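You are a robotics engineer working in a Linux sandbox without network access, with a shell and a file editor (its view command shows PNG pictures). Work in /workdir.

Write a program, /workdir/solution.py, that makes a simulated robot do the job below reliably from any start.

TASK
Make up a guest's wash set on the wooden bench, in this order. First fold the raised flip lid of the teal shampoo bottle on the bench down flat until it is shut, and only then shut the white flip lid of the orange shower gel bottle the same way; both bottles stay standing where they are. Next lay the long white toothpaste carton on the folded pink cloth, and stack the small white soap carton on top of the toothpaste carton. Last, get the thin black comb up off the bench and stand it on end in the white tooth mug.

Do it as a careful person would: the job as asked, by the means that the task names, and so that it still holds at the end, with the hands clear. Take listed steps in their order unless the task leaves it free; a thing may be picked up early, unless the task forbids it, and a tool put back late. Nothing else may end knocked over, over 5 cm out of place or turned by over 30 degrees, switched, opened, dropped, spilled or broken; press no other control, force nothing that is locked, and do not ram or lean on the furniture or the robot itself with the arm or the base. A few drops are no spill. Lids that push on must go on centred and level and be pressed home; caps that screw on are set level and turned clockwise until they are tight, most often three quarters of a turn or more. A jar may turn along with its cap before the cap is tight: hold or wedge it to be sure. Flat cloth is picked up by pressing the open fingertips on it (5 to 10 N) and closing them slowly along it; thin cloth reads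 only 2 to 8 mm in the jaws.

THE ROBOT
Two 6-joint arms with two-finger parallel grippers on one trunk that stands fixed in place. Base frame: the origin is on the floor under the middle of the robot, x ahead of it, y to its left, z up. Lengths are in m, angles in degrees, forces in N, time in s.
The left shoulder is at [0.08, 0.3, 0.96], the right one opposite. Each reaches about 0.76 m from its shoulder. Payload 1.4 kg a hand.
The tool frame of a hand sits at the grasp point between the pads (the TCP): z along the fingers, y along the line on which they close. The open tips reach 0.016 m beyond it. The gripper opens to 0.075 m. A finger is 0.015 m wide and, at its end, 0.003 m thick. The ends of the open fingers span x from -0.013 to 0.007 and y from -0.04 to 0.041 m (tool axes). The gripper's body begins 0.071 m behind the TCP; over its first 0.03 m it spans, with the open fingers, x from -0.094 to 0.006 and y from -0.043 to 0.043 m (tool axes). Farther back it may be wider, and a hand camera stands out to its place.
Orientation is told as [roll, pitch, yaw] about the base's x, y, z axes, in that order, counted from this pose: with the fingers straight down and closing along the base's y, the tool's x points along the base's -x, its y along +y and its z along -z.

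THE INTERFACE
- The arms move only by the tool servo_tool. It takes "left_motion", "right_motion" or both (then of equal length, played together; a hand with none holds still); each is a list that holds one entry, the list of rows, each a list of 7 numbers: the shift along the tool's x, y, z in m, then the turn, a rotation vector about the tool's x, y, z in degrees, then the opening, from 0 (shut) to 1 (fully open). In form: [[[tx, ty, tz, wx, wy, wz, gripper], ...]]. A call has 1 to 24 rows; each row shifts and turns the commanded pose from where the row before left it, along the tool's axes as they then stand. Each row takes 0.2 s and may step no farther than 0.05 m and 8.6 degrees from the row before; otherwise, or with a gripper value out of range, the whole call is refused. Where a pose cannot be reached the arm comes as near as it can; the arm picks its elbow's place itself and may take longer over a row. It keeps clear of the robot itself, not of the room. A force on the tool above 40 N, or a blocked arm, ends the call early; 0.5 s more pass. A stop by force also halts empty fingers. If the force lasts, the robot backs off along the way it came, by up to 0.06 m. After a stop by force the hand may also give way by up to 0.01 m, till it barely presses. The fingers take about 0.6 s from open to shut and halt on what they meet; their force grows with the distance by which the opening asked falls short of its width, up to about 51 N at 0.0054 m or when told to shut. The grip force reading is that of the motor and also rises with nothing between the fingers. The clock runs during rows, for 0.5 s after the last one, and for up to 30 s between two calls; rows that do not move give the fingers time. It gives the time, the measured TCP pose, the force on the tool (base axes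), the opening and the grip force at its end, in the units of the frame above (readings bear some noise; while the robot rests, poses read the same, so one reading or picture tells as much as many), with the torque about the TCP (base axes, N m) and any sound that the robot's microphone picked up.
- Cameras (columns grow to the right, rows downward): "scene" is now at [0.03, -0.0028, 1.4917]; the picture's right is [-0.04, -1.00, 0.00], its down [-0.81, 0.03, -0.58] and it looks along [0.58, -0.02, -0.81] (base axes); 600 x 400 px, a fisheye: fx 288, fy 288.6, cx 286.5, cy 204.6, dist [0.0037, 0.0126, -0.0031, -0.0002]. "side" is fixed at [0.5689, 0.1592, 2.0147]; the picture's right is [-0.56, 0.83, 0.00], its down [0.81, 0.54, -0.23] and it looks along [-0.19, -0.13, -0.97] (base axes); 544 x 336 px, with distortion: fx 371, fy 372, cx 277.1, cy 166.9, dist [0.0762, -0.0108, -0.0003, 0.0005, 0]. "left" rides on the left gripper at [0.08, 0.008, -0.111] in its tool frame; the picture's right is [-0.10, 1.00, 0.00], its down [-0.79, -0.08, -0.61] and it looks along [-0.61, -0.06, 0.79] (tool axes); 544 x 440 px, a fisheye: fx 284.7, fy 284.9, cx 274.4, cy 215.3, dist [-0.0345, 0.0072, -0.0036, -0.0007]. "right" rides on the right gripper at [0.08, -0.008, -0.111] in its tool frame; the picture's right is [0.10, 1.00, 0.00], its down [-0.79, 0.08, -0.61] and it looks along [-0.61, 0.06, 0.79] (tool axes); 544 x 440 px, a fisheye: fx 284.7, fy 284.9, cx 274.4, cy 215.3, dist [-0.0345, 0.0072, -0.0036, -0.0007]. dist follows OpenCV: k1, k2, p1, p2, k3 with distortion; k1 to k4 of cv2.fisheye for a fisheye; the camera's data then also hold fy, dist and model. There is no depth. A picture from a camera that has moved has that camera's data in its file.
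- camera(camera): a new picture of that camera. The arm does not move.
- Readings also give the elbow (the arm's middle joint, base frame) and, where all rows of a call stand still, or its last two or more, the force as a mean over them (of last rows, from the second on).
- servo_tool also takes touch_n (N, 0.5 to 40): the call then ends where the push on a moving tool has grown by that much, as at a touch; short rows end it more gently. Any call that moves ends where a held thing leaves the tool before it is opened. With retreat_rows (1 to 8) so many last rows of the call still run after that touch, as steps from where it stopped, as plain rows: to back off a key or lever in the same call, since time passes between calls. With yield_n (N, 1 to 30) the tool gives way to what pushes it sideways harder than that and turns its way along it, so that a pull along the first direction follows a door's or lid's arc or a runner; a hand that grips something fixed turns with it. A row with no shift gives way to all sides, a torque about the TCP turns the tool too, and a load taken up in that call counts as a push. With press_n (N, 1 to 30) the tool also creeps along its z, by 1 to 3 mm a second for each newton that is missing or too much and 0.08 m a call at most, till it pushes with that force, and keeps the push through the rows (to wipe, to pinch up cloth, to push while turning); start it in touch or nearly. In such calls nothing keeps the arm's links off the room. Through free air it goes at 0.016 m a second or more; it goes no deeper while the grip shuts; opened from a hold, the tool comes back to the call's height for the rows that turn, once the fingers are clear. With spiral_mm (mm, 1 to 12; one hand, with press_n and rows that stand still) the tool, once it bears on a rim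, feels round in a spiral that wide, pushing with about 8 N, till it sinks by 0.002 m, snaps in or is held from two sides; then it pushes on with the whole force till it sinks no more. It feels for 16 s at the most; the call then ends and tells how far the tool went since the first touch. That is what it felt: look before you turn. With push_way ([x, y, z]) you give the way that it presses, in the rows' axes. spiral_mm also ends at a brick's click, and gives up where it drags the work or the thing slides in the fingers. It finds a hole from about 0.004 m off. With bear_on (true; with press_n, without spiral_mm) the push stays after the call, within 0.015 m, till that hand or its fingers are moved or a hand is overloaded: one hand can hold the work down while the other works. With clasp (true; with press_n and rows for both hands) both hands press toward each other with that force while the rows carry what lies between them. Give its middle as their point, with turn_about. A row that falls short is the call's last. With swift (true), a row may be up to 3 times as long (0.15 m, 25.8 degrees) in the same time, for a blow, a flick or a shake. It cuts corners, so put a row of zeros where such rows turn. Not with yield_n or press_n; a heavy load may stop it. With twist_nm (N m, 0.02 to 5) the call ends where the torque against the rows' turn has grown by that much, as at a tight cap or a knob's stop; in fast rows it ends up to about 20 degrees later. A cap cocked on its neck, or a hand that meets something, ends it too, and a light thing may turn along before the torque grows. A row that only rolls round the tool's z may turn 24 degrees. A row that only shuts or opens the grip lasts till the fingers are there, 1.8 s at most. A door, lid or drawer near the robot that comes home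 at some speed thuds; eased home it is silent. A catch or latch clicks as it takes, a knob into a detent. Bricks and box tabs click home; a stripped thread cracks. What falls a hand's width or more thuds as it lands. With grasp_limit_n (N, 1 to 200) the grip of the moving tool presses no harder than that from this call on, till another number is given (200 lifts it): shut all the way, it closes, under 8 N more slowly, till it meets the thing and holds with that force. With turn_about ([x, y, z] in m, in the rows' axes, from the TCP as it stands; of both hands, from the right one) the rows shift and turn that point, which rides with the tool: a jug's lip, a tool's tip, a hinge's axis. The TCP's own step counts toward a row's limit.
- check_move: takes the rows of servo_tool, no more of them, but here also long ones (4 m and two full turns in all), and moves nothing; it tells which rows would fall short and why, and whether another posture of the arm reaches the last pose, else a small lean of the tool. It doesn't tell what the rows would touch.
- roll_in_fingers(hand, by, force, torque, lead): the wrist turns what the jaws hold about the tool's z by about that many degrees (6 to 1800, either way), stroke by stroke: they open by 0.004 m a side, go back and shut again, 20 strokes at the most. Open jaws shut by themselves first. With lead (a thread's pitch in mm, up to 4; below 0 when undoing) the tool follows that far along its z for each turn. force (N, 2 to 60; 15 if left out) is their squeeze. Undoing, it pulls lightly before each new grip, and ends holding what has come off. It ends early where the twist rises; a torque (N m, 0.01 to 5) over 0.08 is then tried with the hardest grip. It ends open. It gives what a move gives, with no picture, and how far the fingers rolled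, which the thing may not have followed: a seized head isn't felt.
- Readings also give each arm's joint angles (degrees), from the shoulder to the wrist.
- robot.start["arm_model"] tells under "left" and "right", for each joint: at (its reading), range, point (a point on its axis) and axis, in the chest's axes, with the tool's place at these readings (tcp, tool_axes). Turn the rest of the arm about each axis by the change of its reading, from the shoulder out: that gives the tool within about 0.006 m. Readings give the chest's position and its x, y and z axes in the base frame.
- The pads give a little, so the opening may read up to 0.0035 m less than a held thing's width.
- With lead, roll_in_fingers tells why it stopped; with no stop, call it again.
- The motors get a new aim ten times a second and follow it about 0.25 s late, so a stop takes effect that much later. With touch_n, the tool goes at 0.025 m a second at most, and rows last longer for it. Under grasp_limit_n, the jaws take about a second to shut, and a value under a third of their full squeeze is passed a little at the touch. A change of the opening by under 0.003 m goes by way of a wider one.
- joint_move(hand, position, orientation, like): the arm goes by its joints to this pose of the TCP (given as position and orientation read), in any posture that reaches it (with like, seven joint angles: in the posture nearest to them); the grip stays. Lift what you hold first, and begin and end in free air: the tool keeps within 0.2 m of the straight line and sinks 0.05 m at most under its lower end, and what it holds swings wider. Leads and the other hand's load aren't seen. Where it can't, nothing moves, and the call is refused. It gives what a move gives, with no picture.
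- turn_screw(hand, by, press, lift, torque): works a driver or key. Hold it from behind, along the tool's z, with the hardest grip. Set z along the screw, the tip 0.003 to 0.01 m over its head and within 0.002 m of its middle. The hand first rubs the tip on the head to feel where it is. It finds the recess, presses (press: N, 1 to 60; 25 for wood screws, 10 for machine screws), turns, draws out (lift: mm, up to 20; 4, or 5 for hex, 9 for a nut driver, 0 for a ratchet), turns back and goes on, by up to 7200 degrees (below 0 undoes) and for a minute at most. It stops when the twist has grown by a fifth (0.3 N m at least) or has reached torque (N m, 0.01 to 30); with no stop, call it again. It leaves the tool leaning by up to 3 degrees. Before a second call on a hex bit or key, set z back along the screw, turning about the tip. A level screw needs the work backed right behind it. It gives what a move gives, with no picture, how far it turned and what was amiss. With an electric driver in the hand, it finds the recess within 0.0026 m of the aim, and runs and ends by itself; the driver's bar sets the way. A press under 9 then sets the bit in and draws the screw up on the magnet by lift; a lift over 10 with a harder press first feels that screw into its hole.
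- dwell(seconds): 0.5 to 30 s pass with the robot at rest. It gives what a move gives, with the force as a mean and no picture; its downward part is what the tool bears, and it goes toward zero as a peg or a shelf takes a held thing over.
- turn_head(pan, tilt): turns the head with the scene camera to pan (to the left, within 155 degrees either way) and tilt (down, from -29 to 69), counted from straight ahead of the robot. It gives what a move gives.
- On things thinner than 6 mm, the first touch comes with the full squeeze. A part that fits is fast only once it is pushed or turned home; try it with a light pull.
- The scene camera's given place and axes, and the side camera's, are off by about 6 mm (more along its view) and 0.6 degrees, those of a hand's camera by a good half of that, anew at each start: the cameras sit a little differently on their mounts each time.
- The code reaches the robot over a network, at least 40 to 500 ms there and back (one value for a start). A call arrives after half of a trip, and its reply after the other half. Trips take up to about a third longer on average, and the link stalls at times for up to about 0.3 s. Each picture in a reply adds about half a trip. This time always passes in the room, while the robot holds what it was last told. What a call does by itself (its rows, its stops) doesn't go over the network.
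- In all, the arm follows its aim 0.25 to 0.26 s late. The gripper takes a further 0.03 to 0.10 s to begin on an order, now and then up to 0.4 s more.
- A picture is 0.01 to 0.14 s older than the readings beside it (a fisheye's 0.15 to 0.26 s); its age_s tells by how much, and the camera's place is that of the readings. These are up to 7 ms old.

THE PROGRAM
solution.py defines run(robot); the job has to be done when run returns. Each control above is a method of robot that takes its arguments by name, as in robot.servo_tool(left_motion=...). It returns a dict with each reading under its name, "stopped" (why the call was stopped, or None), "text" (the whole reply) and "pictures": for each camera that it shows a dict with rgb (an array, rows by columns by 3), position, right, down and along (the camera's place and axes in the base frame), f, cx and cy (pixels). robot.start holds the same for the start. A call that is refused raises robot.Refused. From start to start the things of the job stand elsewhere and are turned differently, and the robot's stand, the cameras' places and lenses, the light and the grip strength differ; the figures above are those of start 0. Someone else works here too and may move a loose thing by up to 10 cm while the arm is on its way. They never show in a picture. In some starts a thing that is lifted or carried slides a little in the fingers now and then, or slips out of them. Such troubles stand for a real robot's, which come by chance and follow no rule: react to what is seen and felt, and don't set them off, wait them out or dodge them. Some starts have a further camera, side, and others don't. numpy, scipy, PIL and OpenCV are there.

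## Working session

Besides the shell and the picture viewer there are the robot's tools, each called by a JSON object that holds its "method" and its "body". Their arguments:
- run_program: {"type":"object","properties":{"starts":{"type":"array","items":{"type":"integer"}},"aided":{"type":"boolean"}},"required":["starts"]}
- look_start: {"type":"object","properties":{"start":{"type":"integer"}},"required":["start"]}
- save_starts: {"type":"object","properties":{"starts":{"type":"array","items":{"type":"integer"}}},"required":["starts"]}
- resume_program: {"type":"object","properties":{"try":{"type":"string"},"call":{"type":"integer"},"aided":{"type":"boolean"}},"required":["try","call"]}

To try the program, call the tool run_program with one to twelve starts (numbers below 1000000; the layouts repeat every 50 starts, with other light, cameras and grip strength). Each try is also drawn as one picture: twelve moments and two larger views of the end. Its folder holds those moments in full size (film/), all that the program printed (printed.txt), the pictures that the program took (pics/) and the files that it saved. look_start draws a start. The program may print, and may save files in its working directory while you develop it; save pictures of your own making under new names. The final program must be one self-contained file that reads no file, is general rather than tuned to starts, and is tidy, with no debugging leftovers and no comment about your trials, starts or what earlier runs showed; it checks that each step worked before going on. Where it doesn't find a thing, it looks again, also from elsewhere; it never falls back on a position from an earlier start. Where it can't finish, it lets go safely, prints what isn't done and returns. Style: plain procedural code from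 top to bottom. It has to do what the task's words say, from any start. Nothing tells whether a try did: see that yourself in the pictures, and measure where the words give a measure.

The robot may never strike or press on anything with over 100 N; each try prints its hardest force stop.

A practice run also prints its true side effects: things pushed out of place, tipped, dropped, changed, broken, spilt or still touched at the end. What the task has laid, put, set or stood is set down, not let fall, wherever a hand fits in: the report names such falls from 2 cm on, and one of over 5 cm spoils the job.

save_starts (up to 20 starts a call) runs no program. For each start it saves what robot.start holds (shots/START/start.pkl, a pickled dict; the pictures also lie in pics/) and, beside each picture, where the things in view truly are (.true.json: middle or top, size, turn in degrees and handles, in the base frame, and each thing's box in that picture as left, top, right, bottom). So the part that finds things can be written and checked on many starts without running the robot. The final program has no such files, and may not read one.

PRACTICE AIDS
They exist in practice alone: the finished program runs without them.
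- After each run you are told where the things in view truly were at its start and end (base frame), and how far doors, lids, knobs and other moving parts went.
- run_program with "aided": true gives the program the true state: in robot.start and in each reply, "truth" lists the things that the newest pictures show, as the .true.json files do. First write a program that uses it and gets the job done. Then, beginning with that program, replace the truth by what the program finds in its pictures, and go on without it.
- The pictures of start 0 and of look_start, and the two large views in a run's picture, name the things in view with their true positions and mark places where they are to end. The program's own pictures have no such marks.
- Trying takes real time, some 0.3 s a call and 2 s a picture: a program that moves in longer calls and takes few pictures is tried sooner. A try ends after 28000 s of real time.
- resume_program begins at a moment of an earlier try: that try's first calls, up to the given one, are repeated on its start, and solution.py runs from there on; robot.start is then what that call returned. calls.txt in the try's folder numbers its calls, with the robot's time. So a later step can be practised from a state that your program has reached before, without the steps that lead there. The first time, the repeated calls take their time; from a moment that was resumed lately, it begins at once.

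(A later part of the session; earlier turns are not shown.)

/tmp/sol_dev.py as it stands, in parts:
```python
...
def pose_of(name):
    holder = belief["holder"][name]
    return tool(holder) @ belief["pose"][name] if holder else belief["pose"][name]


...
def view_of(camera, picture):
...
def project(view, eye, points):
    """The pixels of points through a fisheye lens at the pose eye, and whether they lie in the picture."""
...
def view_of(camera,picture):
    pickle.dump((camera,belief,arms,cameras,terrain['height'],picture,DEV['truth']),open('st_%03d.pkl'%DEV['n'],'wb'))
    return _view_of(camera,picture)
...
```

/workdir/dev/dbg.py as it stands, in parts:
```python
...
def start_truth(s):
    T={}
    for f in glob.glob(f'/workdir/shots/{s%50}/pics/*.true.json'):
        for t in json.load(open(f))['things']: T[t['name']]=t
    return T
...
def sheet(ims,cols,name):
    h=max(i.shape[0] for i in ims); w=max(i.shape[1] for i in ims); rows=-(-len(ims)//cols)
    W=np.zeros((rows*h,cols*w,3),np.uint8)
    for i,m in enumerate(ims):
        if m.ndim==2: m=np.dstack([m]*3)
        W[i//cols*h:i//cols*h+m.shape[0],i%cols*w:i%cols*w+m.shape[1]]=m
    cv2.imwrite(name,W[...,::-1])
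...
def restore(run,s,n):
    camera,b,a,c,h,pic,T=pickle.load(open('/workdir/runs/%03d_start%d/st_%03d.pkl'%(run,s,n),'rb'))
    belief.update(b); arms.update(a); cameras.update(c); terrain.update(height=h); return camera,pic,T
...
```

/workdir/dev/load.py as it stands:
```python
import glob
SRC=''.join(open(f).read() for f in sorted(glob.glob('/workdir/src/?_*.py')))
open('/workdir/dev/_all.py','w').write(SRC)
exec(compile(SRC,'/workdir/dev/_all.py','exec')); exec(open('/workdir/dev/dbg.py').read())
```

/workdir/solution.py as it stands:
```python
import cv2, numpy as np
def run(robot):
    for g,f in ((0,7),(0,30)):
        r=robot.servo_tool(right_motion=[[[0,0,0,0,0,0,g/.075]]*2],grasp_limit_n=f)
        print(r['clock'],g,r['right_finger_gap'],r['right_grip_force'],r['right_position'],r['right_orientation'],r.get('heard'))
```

{"method": "resume_program", "body": {"try": "023_start29", "call": 123}}

```text
start 29: the program ran to its end; ended at 264 s after 2 calls; force stops 0; side effects: comb is still touched; picture: runs/025_start29/film.png
truly, at the start (base frame, m): shampoo bottle flip lid middle [0.478, -0.1, 1.064], turned to 110.0 degrees (shut 0.0, open 150.0); shower gel bottle flip lid middle [0.48, 0.02, 1.044], turned to 110.0 degrees (shut 0.0, open 150.0); toothpaste box middle [0.555, 0.454, 0.869], turned 62.0 degrees; folded cleaning cloth middle [0.55, 0.22, 0.86], turned 90.0 degrees; soap box middle [0.415, 0.2, 0.867], turned 90.0 degrees; comb middle [0.418, -0.001, 0.852], turned 80.0 degrees; tooth mug middle [0.608, -0.198, 0.9], turned -120.0 degrees; shampoo bottle middle [0.51, -0.1, 0.947], turned 90.0 degrees; shower gel bottle middle [0.51, 0.02, 0.938], turned 90.0 degrees; sponge middle [0.72, -0.34, 0.866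]; soap pump head middle [0.71, -0.11, 0.864], slid to -0.0 (shut 0.0, open 0.012); cleaning cupboard drawer middle [0.681, 0.49, 0.729], slid to 0.0 (shut 0.0, open 0.575); top drawer chest drawer middle [0.681, -0.51, 0.728], slid to 0.0 (shut 0.0, open 0.575); soap bottle middle [0.72, 0.08, 0.906], turned -90.0 degrees; basin plug middle [0.71, -0.54, 0.863], turned 90.0 degrees; soap pump middle [0.742, -0.041, 0.866], turned -30.0 degrees
truly, at the end (base frame, m): shampoo bottle flip lid middle [0.51, -0.1, 1.05], turned to -0.0 degrees (shut 0.0, open 150.0); shower gel bottle flip lid middle [0.51, 0.02, 1.03], turned to -0.0 degrees (shut 0.0, open 150.0); toothpaste box middle [0.547, 0.221, 0.889], turned -40.0 degrees; folded cleaning cloth middle [0.55, 0.22, 0.86], turned 90.0 degrees; soap box middle [0.547, 0.224, 0.925], turned 141.0 degrees; comb middle [0.4, 0.012, 0.852], turned 93.0 degrees; tooth mug middle [0.608, -0.198, 0.9], turned -120.0 degrees; shampoo bottle middle [0.51, -0.1, 0.947], turned 90.0 degrees; shower gel bottle middle [0.51, 0.02, 0.938], turned 90.0 degrees; soap pump middle [0.742, -0.041, 0.866], turned -30.0 degrees; soap bottle middle [0.72, 0.08, 0.906], turned -90.0 degrees; right soap cupboard door middle [0.437, -0.134, 0.461], turned to 0.0 degrees (shut 0.0, open 108.0); sponge middle [0.72, -0.34, 0.866]; left soap cupboard door middle [0.437, 0.114, 0.461], turned to 0.0 degrees (shut 0.0, open 108.0)
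truly, parts that move: shampoo bottle flip lid turns from 0 (shut) to 150 (open) degrees: 110 at the start, -0 to 110 on the way, -0 at the end; shower gel bottle flip lid turns from 0 (shut) to 150 (open) degrees: 110 at the start, -0 to 110 on the way, -0 at the end; soap pump head slides from 0 (shut) to 12 (open) mm: -0 at the start, -0 to -0 on the way, -0 at the end; cleaning cupboard drawer slides from 0 (shut) to 575 (open) mm: 0 at the start, 0 to 0 on the way, 0 at the end; top drawer chest drawer slides from 0 (shut) to 575 (open) mm: 0 at the start, 0 to 0 on the way, 0 at the end; right soap cupboard door turns from 0 (shut) to 108 (open) degrees: 0 at the start, 0 to 0 on the way, 0 at the end; left soap cupboard door turns from 0 (shut) to 108 (open) degrees: 0 at the start, 0 to 0 on the way, 0 at the end
262.5 0 0.0532 5.1 [0.4063, -0.0751, 0.8657] [0.1, 32.6, -87.5] None
264.2 0 0.0391 31.6 [0.4035, -0.0716, 0.8658] [-0.1, 33.4, -87.1] None
```

```bash
cd /workdir && cp /tmp/sol_dev.py solution.py; cat dev/v6.py; cat dev/tr.py; export OPENBLAS_NUM_THREADS=1; cat > dev/w4.py <<'EOF'
exec(open('/workdir/dev/load.py').read())
ims=[]
for run,s,n in((23,39,6),(23,29,6),(22,10,6),(22,13,6),(22,14,6),(22,18,6),(23,33,6),(23,38,6),(21,4,6),(21,36,6)):
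    cam,pic,T=restore(run,s,n); v=view_of(cam,pic); T=start_truth(s); eye=pose_of(cam); c=project(v,eye,np.array([T['shampoo bottle']['centre']])+[0,.06,0])[0][0].astype(int)
    sl=np.s_[c[1]-45:c[1]+35,c[0]-45:c[0]+45]
    ims+= [cv2.resize(x,None,fx=2.3,fy=2.3) for x in((np.clip(v['rgb'][sl]/255,0,1)**.7*255).astype(np.uint8),(np.dstack([v['maps']['orange'][sl],v['maps']['teal'][sl],v['maps']['teal'][sl]])*255).astype(np.uint8))]
sheet(ims,6,'view/a.png')
EOF
python dev/w4.py
```

```text
exec(open('/workdir/dev/load.py').read())
src=SRC[SRC.index('def search'):SRC.index('def find_bench')].replace('scores, poses = np.array(scores), []','scores, poses = np.array(scores), []; LAST[name]=(scores.max(0).copy(),grid)')
LAST={}; exec(src); R={n:[] for n in THINGS}
for s in map(int,sys.argv[1:]):
    st=pickle.load(open(f'shots/{s}/start.pkl','rb')); T=start_truth(s)
    begin(st); v=view_of('scene',st['pictures']['scene']); find_bench(v); take_in(v); o=[]
    for n in THINGS:
        sc,g=LAST[n]; d=length((g-true_pose(T,n)[:3,3])[...,:2]); o.append('%s %.2f/%.2f%s'%(SHORT[n],sc[d<.04].max(),sc[d>.1].max(),'*' if n in belief['missing'] else ' '))
    print('%2d'%s,' '.join(o))
import pickle,glob,sys
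N={'comb':'comb','mug':'tooth mug','soap':'soap box','past':'toothpaste box','clot':'folded cleaning cloth'}
for n in sys.argv[3:]:
    last=None; print('\n'+n,end=': ')
    for f in sorted(glob.glob('/workdir/runs/%03d_start%s/st_*.pkl'%(int(sys.argv[1]),sys.argv[2]))):
        T=pickle.load(open(f,'rb'))[-1]
        if N[n] in T:
            t=T[N[n]]; c=(t['centre'],t.get('yaw'),t.get('tilt'))
            if c!=last: print(f[-7:-4],*c,end=' | ')
            last=c
print()
```

View /workdir/view/a.png

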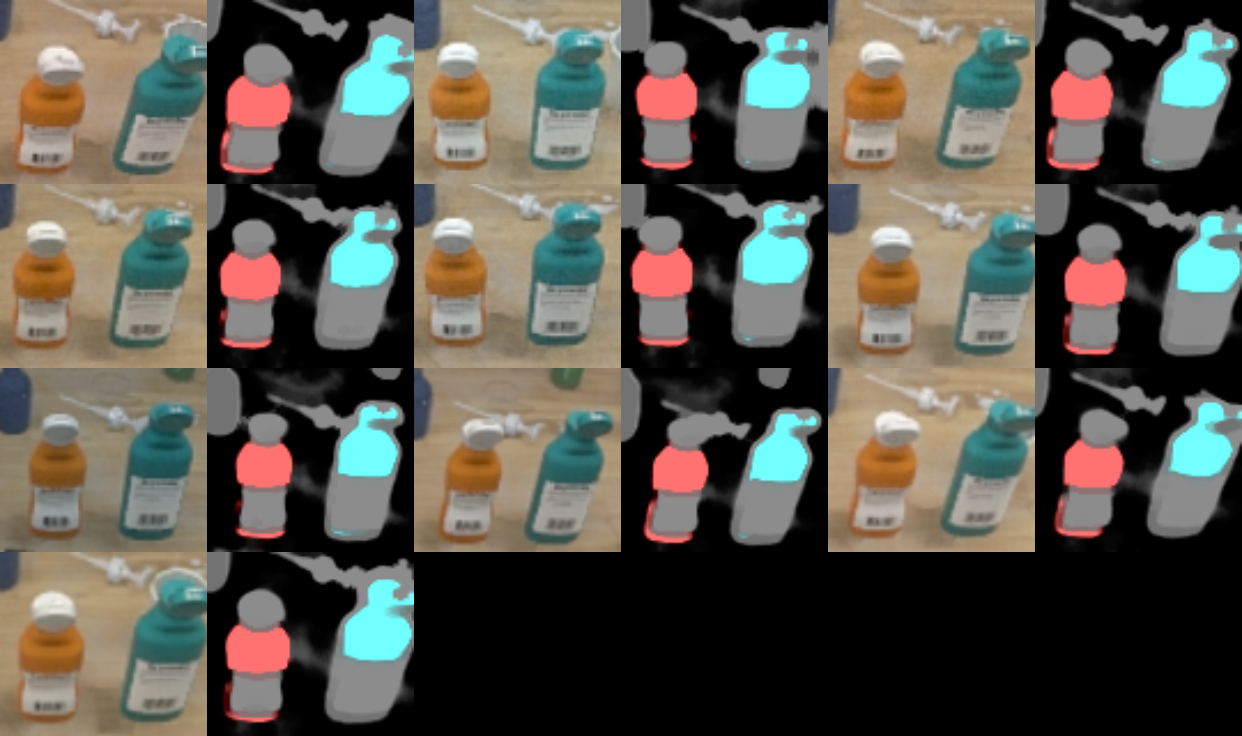

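```bash
cd /workdir && wc -l src/*.py && cat mk.sh && cat src/a_model.py src/b_belief.py
```

```text
  217 src/a_model.py
  171 src/b_belief.py
  314 src/c_vision.py
  317 src/d_plan.py
  171 src/e_move.py
  334 src/f_task.py
 1524 total
#!/bin/sh
cd /workdir
if [ "$1" = final ]; then cat src/?_*.py > solution.py; else cat src/?_*.py dev/hooks.py > solution.py; fi
python -c "import ast;ast.parse(open('solution.py').read())" && wc -l solution.py
"""Make up a guest's wash set: shut two flip lids, stack two cartons on the cloth, stand the comb in the mug.

The outlines of the things in the pictures feed one Kalman filter, which holds where the things are and how
far the arms and cameras lie from their readings. Grasps and paths are chosen against that model of the bench.
Poses are 4 x 4 matrices in the base frame; lengths are in metres and angles in radians.
"""
import copy
import itertools

import cv2
import numpy as np
from scipy.sparse.csgraph import dijkstra
from scipy.spatial import ConvexHull
from scipy.spatial.transform import Rotation

HANDS = ("left", "right")
DEG = np.pi / 180
BENCH_TOP = 0.85
FULL_GAP = 0.075
X, Y, Z = 0, 1, 2


# ---------------------------------------------------------------- poses

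def shift(x=0.0, y=0.0, z=0.0):
    offset = np.stack(np.broadcast_arrays(x, y, z), -1)
    pose = np.tile(np.eye(4), offset.shape[:-1] + (1, 1))
    pose[..., :3, 3] = offset
    return pose


def turn(axis, angle):
    i, j = (axis + 1) % 3, (axis + 2) % 3
    pose = np.tile(np.eye(4), np.shape(angle) + (1, 1))
    pose[..., i, i] = pose[..., j, j] = np.cos(angle)
    pose[..., j, i], pose[..., i, j] = np.sin(angle), -np.sin(angle)
    return pose


def inverse(pose):
    return np.linalg.inv(pose)


def placed(pose, points):
    return points @ np.swapaxes(pose[..., :3, :3], -1, -2) + pose[..., None, :3, 3]


def length(vectors):
    return np.sqrt(np.einsum("...i,...i", vectors, vectors))


def unit(vectors):
    return vectors / (length(vectors)[..., None] + 1e-12)


def heading(pose):
    return np.arctan2(pose[..., 1, 0], pose[..., 0, 0])


def difference(start, end):
    """The shift and the rotation vector from one pose to another, in the axes of the first."""
    step = inverse(start) @ end
    return step[..., :3, 3], Rotation.from_matrix(step[..., :3, :3]).as_rotvec()


def combinations(*values):
    return np.array(list(itertools.product(*values)), float).T


DOWN = turn(Y, np.pi)


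# ---------------------------------------------------------------- the arms' geometry

SHOULDER = {"left": shift(0.06, 0.3, 0.96), "right": shift(0.06, -0.3, 0.96)}
OFFSET, UPPER_ARM, FOREARM, WRIST = 0.02, 0.264, 0.2523, 0.0738
JOINTS = ((shift(), Z), (shift(x=OFFSET), Y), (shift(z=UPPER_ARM), Y), (shift(z=FOREARM), Y),
          (shift(z=WRIST), X), (shift(), Z))
FLANGE = shift(0.044, 0.0, 0.1668)
LOWEST = np.array([-140, -88, 18, -74, -88, -118]) * DEG
HIGHEST = np.array([140, 118, 161, 101.7, 88, 118]) * DEG
PARKED = {"left": np.array([70, 0, 85, 85, 0, 0]) * DEG, "right": np.array([-70, 0, 85, 85, 0, 0]) * DEG}


def links(hand, joints):
    """The frames of the six links, then that of the tool."""
    frames, frame = [], SHOULDER[hand]
    for i, (offset, axis) in enumerate(JOINTS):
        frame = frame @ offset @ turn(axis, joints[..., i])
        frames.append(frame)
    return frames + [frame @ FLANGE]


def joints_for(hand, pose):
    """The joint angles for a tool pose; one that lies too far gives a straight elbow."""
    wrist = inverse(SHOULDER[hand]) @ pose @ inverse(FLANGE)
    azimuth = np.arctan2(wrist[..., 1, 3], wrist[..., 0, 3])
    wrist = turn(Z, -azimuth) @ wrist
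    pitch = np.arctan2(wrist[..., 0, 2], wrist[..., 2, 2]) % (2 * np.pi)
    yaw = -np.arcsin(np.clip(wrist[..., 1, 2], -1, 1))
    roll = heading(turn(X, -yaw) @ turn(Y, -pitch) @ wrist)
    out = wrist[..., 0, 3] - OFFSET - WRIST * np.sin(pitch)
    up = wrist[..., 2, 3] - WRIST * np.cos(pitch)
    bend = np.clip((out ** 2 + up ** 2 - UPPER_ARM ** 2 - FOREARM ** 2) / (2 * UPPER_ARM * FOREARM), -1, 1)
    elbow = np.arccos(bend)
    shoulder = np.arctan2(out, up) - np.arctan2(FOREARM * np.sin(elbow), UPPER_ARM + FOREARM * bend)
    return np.stack([azimuth, shoulder, elbow, pitch - shoulder - elbow, yaw, roll], -1)


def joint_room(joints):
    return np.minimum(joints - LOWEST, HIGHEST - joints).min(-1)


def joint_twists(hand, joints):
    """What a unit turn of each joint does to the tool: rows of (shift at the base's origin, turn)."""
    frames = links(hand, joints)
    axes = np.stack([frame[..., :3, axis] for frame, (_, axis) in zip(frames, JOINTS)], -2)
    origins = np.stack([frame[..., :3, 3] for frame in frames[:6]], -2)
    return np.concatenate([np.cross(origins, axes), axes], -1)


def weight_levers(hand, joints):
    """The lever of the hand's weight about each joint, which is what makes the joint sag."""
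    twists = joint_twists(hand, joints)
    middle = placed(links(hand, joints)[-1], np.array([[-0.044, 0.0, -0.11]]))
    return -(twists[..., :3] + np.cross(twists[..., 3:], middle))[..., Z]


# ---------------------------------------------------------------- shapes, as convex solids

def block(xs, ys, zs):
    return combinations(xs, ys, zs).T


def box(size_x, size_y, height, corner=0.0):
    xs, ys, inset = np.array([-size_x, size_x]) / 2, np.array([-size_y, size_y]) / 2, np.array([corner, -corner])
    return np.concatenate([block(xs, ys + inset, (0, height)), block(xs + inset, ys, (0, height))])


def drum(*rings):
    """Points on level rings, each given as (height, radius along x, radius along y, squareness)."""
    angles = np.arange(24) * np.pi / 12
    circle = np.stack([np.cos(angles), np.sin(angles)], -1)
    return np.concatenate([np.c_[np.sign(circle) * abs(circle) ** (2 / power) * [along_x, along_y], np.full(24, z)]
                           for z, along_x, along_y, power in rings])


def solid(points, colour=None, radius=0.0):
    """The hull of some points grown by a radius: its planes, its edges in short pieces, and points all over it."""
    points = np.array(points, float)
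    ball = unit(block(*[(-1, 0, 1)] * 3))
    hull = ConvexHull((points[:, None] + radius * ball).reshape(-1, 3) if radius else points)
    ends, faces = [], []
    for face, corner in itertools.product(range(len(hull.simplices)), range(3)):
        other = hull.neighbors[face, corner]
        if colour and other > face and not np.allclose(hull.equations[face], hull.equations[other], atol=1e-6):
            a, b = hull.points[np.delete(hull.simplices[face], corner)]
            marks = np.linspace(a, b, 2 + int(length(b - a) / 0.02))
            ends += list(zip(marks, marks[1:]))
            faces += [hull.equations[[face, other]]] * (len(marks) - 1)
    between = np.linspace(points[:, None], points[None], 16).reshape(-1, 3)
    skin = np.concatenate([np.unique(points, axis=0),
                           between[np.unique(np.round(between / 0.018), axis=0, return_index=True)[1]]])
    middle = (hull.min_bound + hull.max_bound) / 2
    return {"colour": colour, "radius": radius, "planes": np.unique(hull.equations.round(5), axis=0),
            "ends": np.array(ends), "faces": np.array(faces), "skin": skin,
            "middle": middle, "size": length(hull.points - middle).max()}


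SHAMPOO, GEL, CLOTH, MUG = "shampoo bottle", "shower gel bottle", "pink cloth", "tooth mug"
PASTE, SOAP, COMB, BENCH = "toothpaste carton", "soap carton", "comb", "bench"
THINGS = (SHAMPOO, GEL, CLOTH, MUG, COMB, PASTE, SOAP)

# A thing's own frame lies in the middle of its foot. A bottle's hinge is on its -x side.
SIZE = {SHAMPOO: (0.044, 0.076, 0.196), GEL: (0.042, 0.068, 0.177), CLOTH: (0.161, 0.168, 0.02),
        MUG: (0.057, 0.057, 0.1), PASTE: (0.185, 0.042, 0.038), SOAP: (0.092, 0.062, 0.034),
        COMB: (0.175, 0.04, 0.004)}
CAP_RADIUS = {SHAMPOO: 0.0203, GEL: 0.0197}
SHAPES = {
    SHAMPOO: [solid(drum((0.0, 0.019, 0.035, 2.6), (0.006, 0.022, 0.0374, 2.6), (0.14, 0.022, 0.0374, 2.6),
                         (0.15, 0.021, 0.0345, 2.5), (0.16, 0.0195, 0.028, 2.3), (0.172, 0.018, 0.02, 2)), "teal"),
              solid(drum((0.17, 0.0195, 0.0195, 2), (0.181, 0.0203, 0.0203, 2), (0.196, 0.0203, 0.0203, 2)), "teal")],
    GEL: [solid(drum((0.0, 0.018, 0.031, 2.6), (0.006, 0.021, 0.0337, 2.6), (0.035, 0.021, 0.0337, 2.6),
                     (0.073, 0.02, 0.03, 2.6)), "orange"),
          solid(drum((0.07, 0.02, 0.03, 2.6), (0.105, 0.021, 0.0337, 2.6), (0.12, 0.021, 0.0333, 2.6),
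                     (0.13, 0.02, 0.0303, 2.5), (0.15, 0.018, 0.0207, 2.1), (0.162, 0.0165, 0.0165, 2)), "orange"),
          solid(drum((0.162, 0.0197, 0.0197, 2), (0.177, 0.0197, 0.0197, 2)), "bright")],
    CLOTH: [solid(box(0.156, 0.163, 0.017), "pink")],
    MUG: [solid(drum((0.0, 0.0285, 0.0285, 2), (0.1, 0.035, 0.035, 2)), "white")],
    PASTE: [solid(box(*SIZE[PASTE]), "striped")],
    SOAP: [solid(box(0.0905, 0.0605, 0.0335, corner=0.003), "white")],
    COMB: [solid(box(*SIZE[COMB]), "black")],
    BENCH: [solid(block((0.0, 0.5), (-0.55, 0.55), (-0.03, 0.0)), "wood")],
}
LIDS = {name: solid(drum((0.0, radius, radius, 2), (0.009, radius, radius, 2)) + [radius, 0, 0], colour)
        for (name, radius), colour in zip(CAP_RADIUS.items(), ("teal", "bright"))}
HINGES = {name: shift(-radius, 0.0, SIZE[name][Z]) for name, radius in CAP_RADIUS.items()}
LID_OPEN = 110 * DEG
# All that the comb can take up over the mug's mouth, whichever way it leans.
COMB_SWAY = solid(drum((0.1, 0.03, 0.03, 2), (0.18, 0.058, 0.058, 2)))

FINGERTIP = np.array([[0.006, 0, 0.016], [0.005, 0.002, 0.016], [-0.005, 0, 0.016], [-0.005, 0.002, 0.016],
                      [0.007, 0, 0.01], [0.007, 0.003, 0.01], [-0.009, 0, 0.012],
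                      [0.007, 0, -0.012], [0.007, 0.007, -0.012], [-0.027, 0, -0.012], [-0.027, 0.005, -0.012]])
FINGER_ROOT = np.concatenate([FINGERTIP[-4:], block((-0.088, 0.007), (0.0, 0.024), (-0.062, -0.05))])
FINGERS = [(side, solid(points * [1, side, 1], colour))
           for side in (-1, 1) for points, colour in ((FINGERTIP, "dark"), (FINGER_ROOT, None))]
LINK_SHAPES = [(1, solid([[0, 0, 0], [0, 0, UPPER_ARM]], radius=0.055)),
               (2, solid([[0, 0, 0], [-0.04, 0, 0.06], [0, 0, FOREARM]], radius=0.045)),
               (3, solid([[0, 0, 0], [-0.055, 0, 0.02], [-0.068, 0, WRIST], [0, 0, WRIST]], radius=0.038)),
               (6, solid([[-0.044, 0, -0.17], [-0.044, 0, -0.11]], radius=0.033)),
               (6, solid(block((-0.094, 0.006), (-0.043, 0.043), (-0.085, -0.06)))),
               (6, solid(block((-0.096, -0.07), (-0.016, 0.016), (-0.102, -0.085)))),
               (6, solid([[0.088, -0.008, -0.122], [0.088, 0.008, -0.122], [0.0, 0, -0.125]], radius=0.022))]
TRUNK = [solid(block((-0.08, 0.185), (-0.42, 0.42), (0.7, 0.9))), solid(block((-0.07, 0.04), (-0.05, 0.05), (0.9, 1.6)))]


# ---------------------------------------------------------------- what the robot believes

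# A body has seven unknowns: its shift, its turn, and how much wider than its shape it looks.
# An arm has eighteen: for each joint a fixed error, a sag under weight, and play that changes as it moves.
BODIES = THINGS + (BENCH, "scene", "left", "right", "left fingers", "right fingers")
SLOTS = {name: 7 * i + np.arange(7) for i, name in enumerate(BODIES)}
ARM_SLOTS = {hand: 7 * len(BODIES) + 18 * i + np.arange(18) for i, hand in enumerate(HANDS)}
UNKNOWNS = 7 * len(BODIES) + 36
JOINT_PLAY = 0.25 * DEG
SAG = np.array([1e-4, 0.015, 0.02, 0.08, 0.15, 1e-4])
ROUGHNESS = {CLOTH: 0.004, SHAMPOO: 0.0004, GEL: 0.0006, COMB: 0.0003}
SHADED_FOOT = 0.0012

# How unsure a pose is: shifts along and turns about the axes of the base, or of the hand that holds the thing.
JUST_FOUND = (0.012, 0.012, 0.0005, 0.3 * DEG, 0.3 * DEG, 8 * DEG)
DISTURBED = (0.012, 0.012, 0.005, 5 * DEG, 5 * DEG, 8 * DEG)
SET_DOWN = (0.005, 0.005, 0.004, 2 * DEG, 2 * DEG, 3 * DEG)
IN_FINGERS = (0.008, 0.0015, 0.008, 2 * DEG, 4 * DEG, 2 * DEG)

belief = {}
arms = {}
cameras = {}
terrain = {}


def read_pose(reply, hand):
    roll, pitch, yaw = np.radians(reply[hand + "_orientation"])
    return shift(*reply[hand + "_position"]) @ turn(Z, yaw) @ turn(Y, pitch) @ turn(X, roll) @ DOWN


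def read_camera(picture):
    pose = shift(*picture["position"])
    pose[:3, :3] = Rotation.from_matrix(np.array([picture[key] for key in ("right", "down", "along")]).T).as_matrix()
    return pose


def put(name, pose, doubt, holder=None):
    """Take a body to be at this pose, in the base frame or a hand's, and forget what was known of its place."""
    slots = SLOTS[name][:6]
    belief["pose"][name], belief["holder"][name] = pose.copy(), holder
    belief["cov"][slots, :] = belief["cov"][:, slots] = 0
    belief["cov"][slots, slots] = np.square(doubt)


def blur(name, distance, angle):
    slots = SLOTS[name][:6]
    belief["cov"][slots, slots] += np.square([distance] * 3 + [angle] * 3)


def begin(start):
    belief.update(pose={}, holder={}, lid={SHAMPOO: LID_OPEN, GEL: LID_OPEN}, missing=set(THINGS), handled=set(),
                  wider=dict.fromkeys(BODIES, 0.0), joint={hand: np.zeros(18) for hand in HANDS},
                  cov=np.eye(UNKNOWNS) * 0.0007 ** 2)
    terrain.update(height=np.zeros(TERRAIN_GRID.shape[:2]), views=[])
    cameras["scene"] = {"mount": read_camera(start["pictures"]["scene"]), "tints": 0}
    put("scene", cameras["scene"]["mount"], [0.006] * 3 + [0.6 * DEG] * 3)
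    for hand in HANDS:
        pose = read_pose(start, hand)
        joints = joints_for(hand, pose)
        arms[hand] = {"joints": joints, "aim": joints, "droop": np.zeros(6), "way": np.zeros(6),
                      "opening": 1.0, "gap": start[hand + "_finger_gap"]}
        cameras[hand] = {"mount": inverse(pose) @ read_camera(start["pictures"][hand]), "tints": 0}
        put(hand, cameras[hand]["mount"], [0.0035] * 3 + [0.4 * DEG] * 3, hand)
        put(hand + " fingers", shift(), [0.001, 0.0002, 0.001] + [0.1 * DEG] * 3, hand)
        slots = ARM_SLOTS[hand]
        belief["cov"][slots, slots] = np.square(np.r_[[1.5 * DEG] * 6, SAG, [JOINT_PLAY] * 6])


def joint_error(hand, joints):
    fixed, sag, play = belief["joint"][hand].reshape(3, 6)
    return fixed + sag * weight_levers(hand, joints) + play


def true_joints(hand):
    return arms[hand]["joints"] + joint_error(hand, arms[hand]["joints"])


def tool(hand):
    return links(hand, true_joints(hand))[-1]


def pose_of(name):
    holder = belief["holder"][name]
    return tool(holder) @ belief["pose"][name] if holder else belief["pose"][name]


def held_by(hand):
    return next((name for name in THINGS if belief["holder"].get(name) == hand), None)


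def note_joints(hand, pose):
    """Take in a new reading of the tool's pose. What was known of the play fades as the joints turn."""
    joints = joints_for(hand, pose)
    kept = np.exp(-abs(joints - arms[hand]["joints"]).max() / 0.6)
    slots = ARM_SLOTS[hand][12:]
    belief["joint"][hand][12:] *= kept
    belief["cov"][slots, :] *= kept
    belief["cov"][:, slots] *= kept
    belief["cov"][slots, slots] += (1 - kept ** 2) * JOINT_PLAY ** 2
    arms[hand]["joints"] = joints


def twists_of(name):
    """How a body moves with each unknown: a column of (shift at the base's origin, turn) for each."""
    twists, holder = np.zeros((6, UNKNOWNS)), belief["holder"][name]
    axes = tool(holder)[:3, :3] if holder else np.eye(3)
    twists[:3, SLOTS[name][:3]] = axes
    twists[:, SLOTS[name][3:6]] = np.r_[np.cross(pose_of(name)[:3, 3], axes.T).T, axes]
    if holder:
        by_joint = joint_twists(holder, true_joints(holder)).T
        levers = weight_levers(holder, arms[holder]["joints"])
        twists[:, ARM_SLOTS[holder]] = np.c_[by_joint, by_joint * levers, by_joint]
    return twists


def correct(change):
    for name, pose in belief["pose"].items():
        part = change[SLOTS[name]]
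        pose[:3, 3] += part[:3]
        pose[:3, :3] = Rotation.from_rotvec(part[3:6]).as_matrix() @ pose[:3, :3]
        belief["wider"][name] += part[6]
    for hand in HANDS:
        belief["joint"][hand] += change[ARM_SLOTS[hand]]


def comb_may_be_in_mug():
    return COMB in belief["handled"] and COMB not in belief["pose"]


def thing_solids(leave_out=()):
    """The things whose place is known, as (owner, solid, pose)."""
    items = []
    for name in THINGS:
        if name in belief["pose"] and name not in leave_out:
            pose = pose_of(name)
            items += [(name, part, pose) for part in SHAPES[name]]
            if name in LIDS:
                items.append((name, LIDS[name], pose @ HINGES[name] @ turn(Y, -belief["lid"][name])))
    if comb_may_be_in_mug() and COMB not in leave_out:
        items.append((COMB, COMB_SWAY, pose_of(MUG)))
    return items


def finger_solids(hand, pose, gap):
    return [(hand + " fingers", part, pose @ shift(y=side * gap / 2)) for side, part in FINGERS]


def link_solids(hand, frames):
    return [(hand + " arm", part, frames[link]) for link, part in LINK_SHAPES]


def robot_solids(camera):
    """The parts of the robot that can stand in a camera's view."""
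    items = []
    for hand in HANDS:
        parts = link_solids(hand, links(hand, true_joints(hand)))
        items += parts[:-1] if hand == camera else parts
        items += finger_solids(hand, pose_of(hand + " fingers"), arms[hand]["gap"])
    return items


def lies_over(name, point, margin=0.0):
    local = placed(inverse(pose_of(name)), point[None])[0]
    return bool(np.all(abs(local[:2]) < np.array(SIZE[name][:2]) / 2 + margin))


def surface_under(point):
    on_cloth = CLOTH in belief["pose"] and lies_over(CLOTH, point)
    return BENCH_TOP + SIZE[CLOTH][Z] * on_cloth
```

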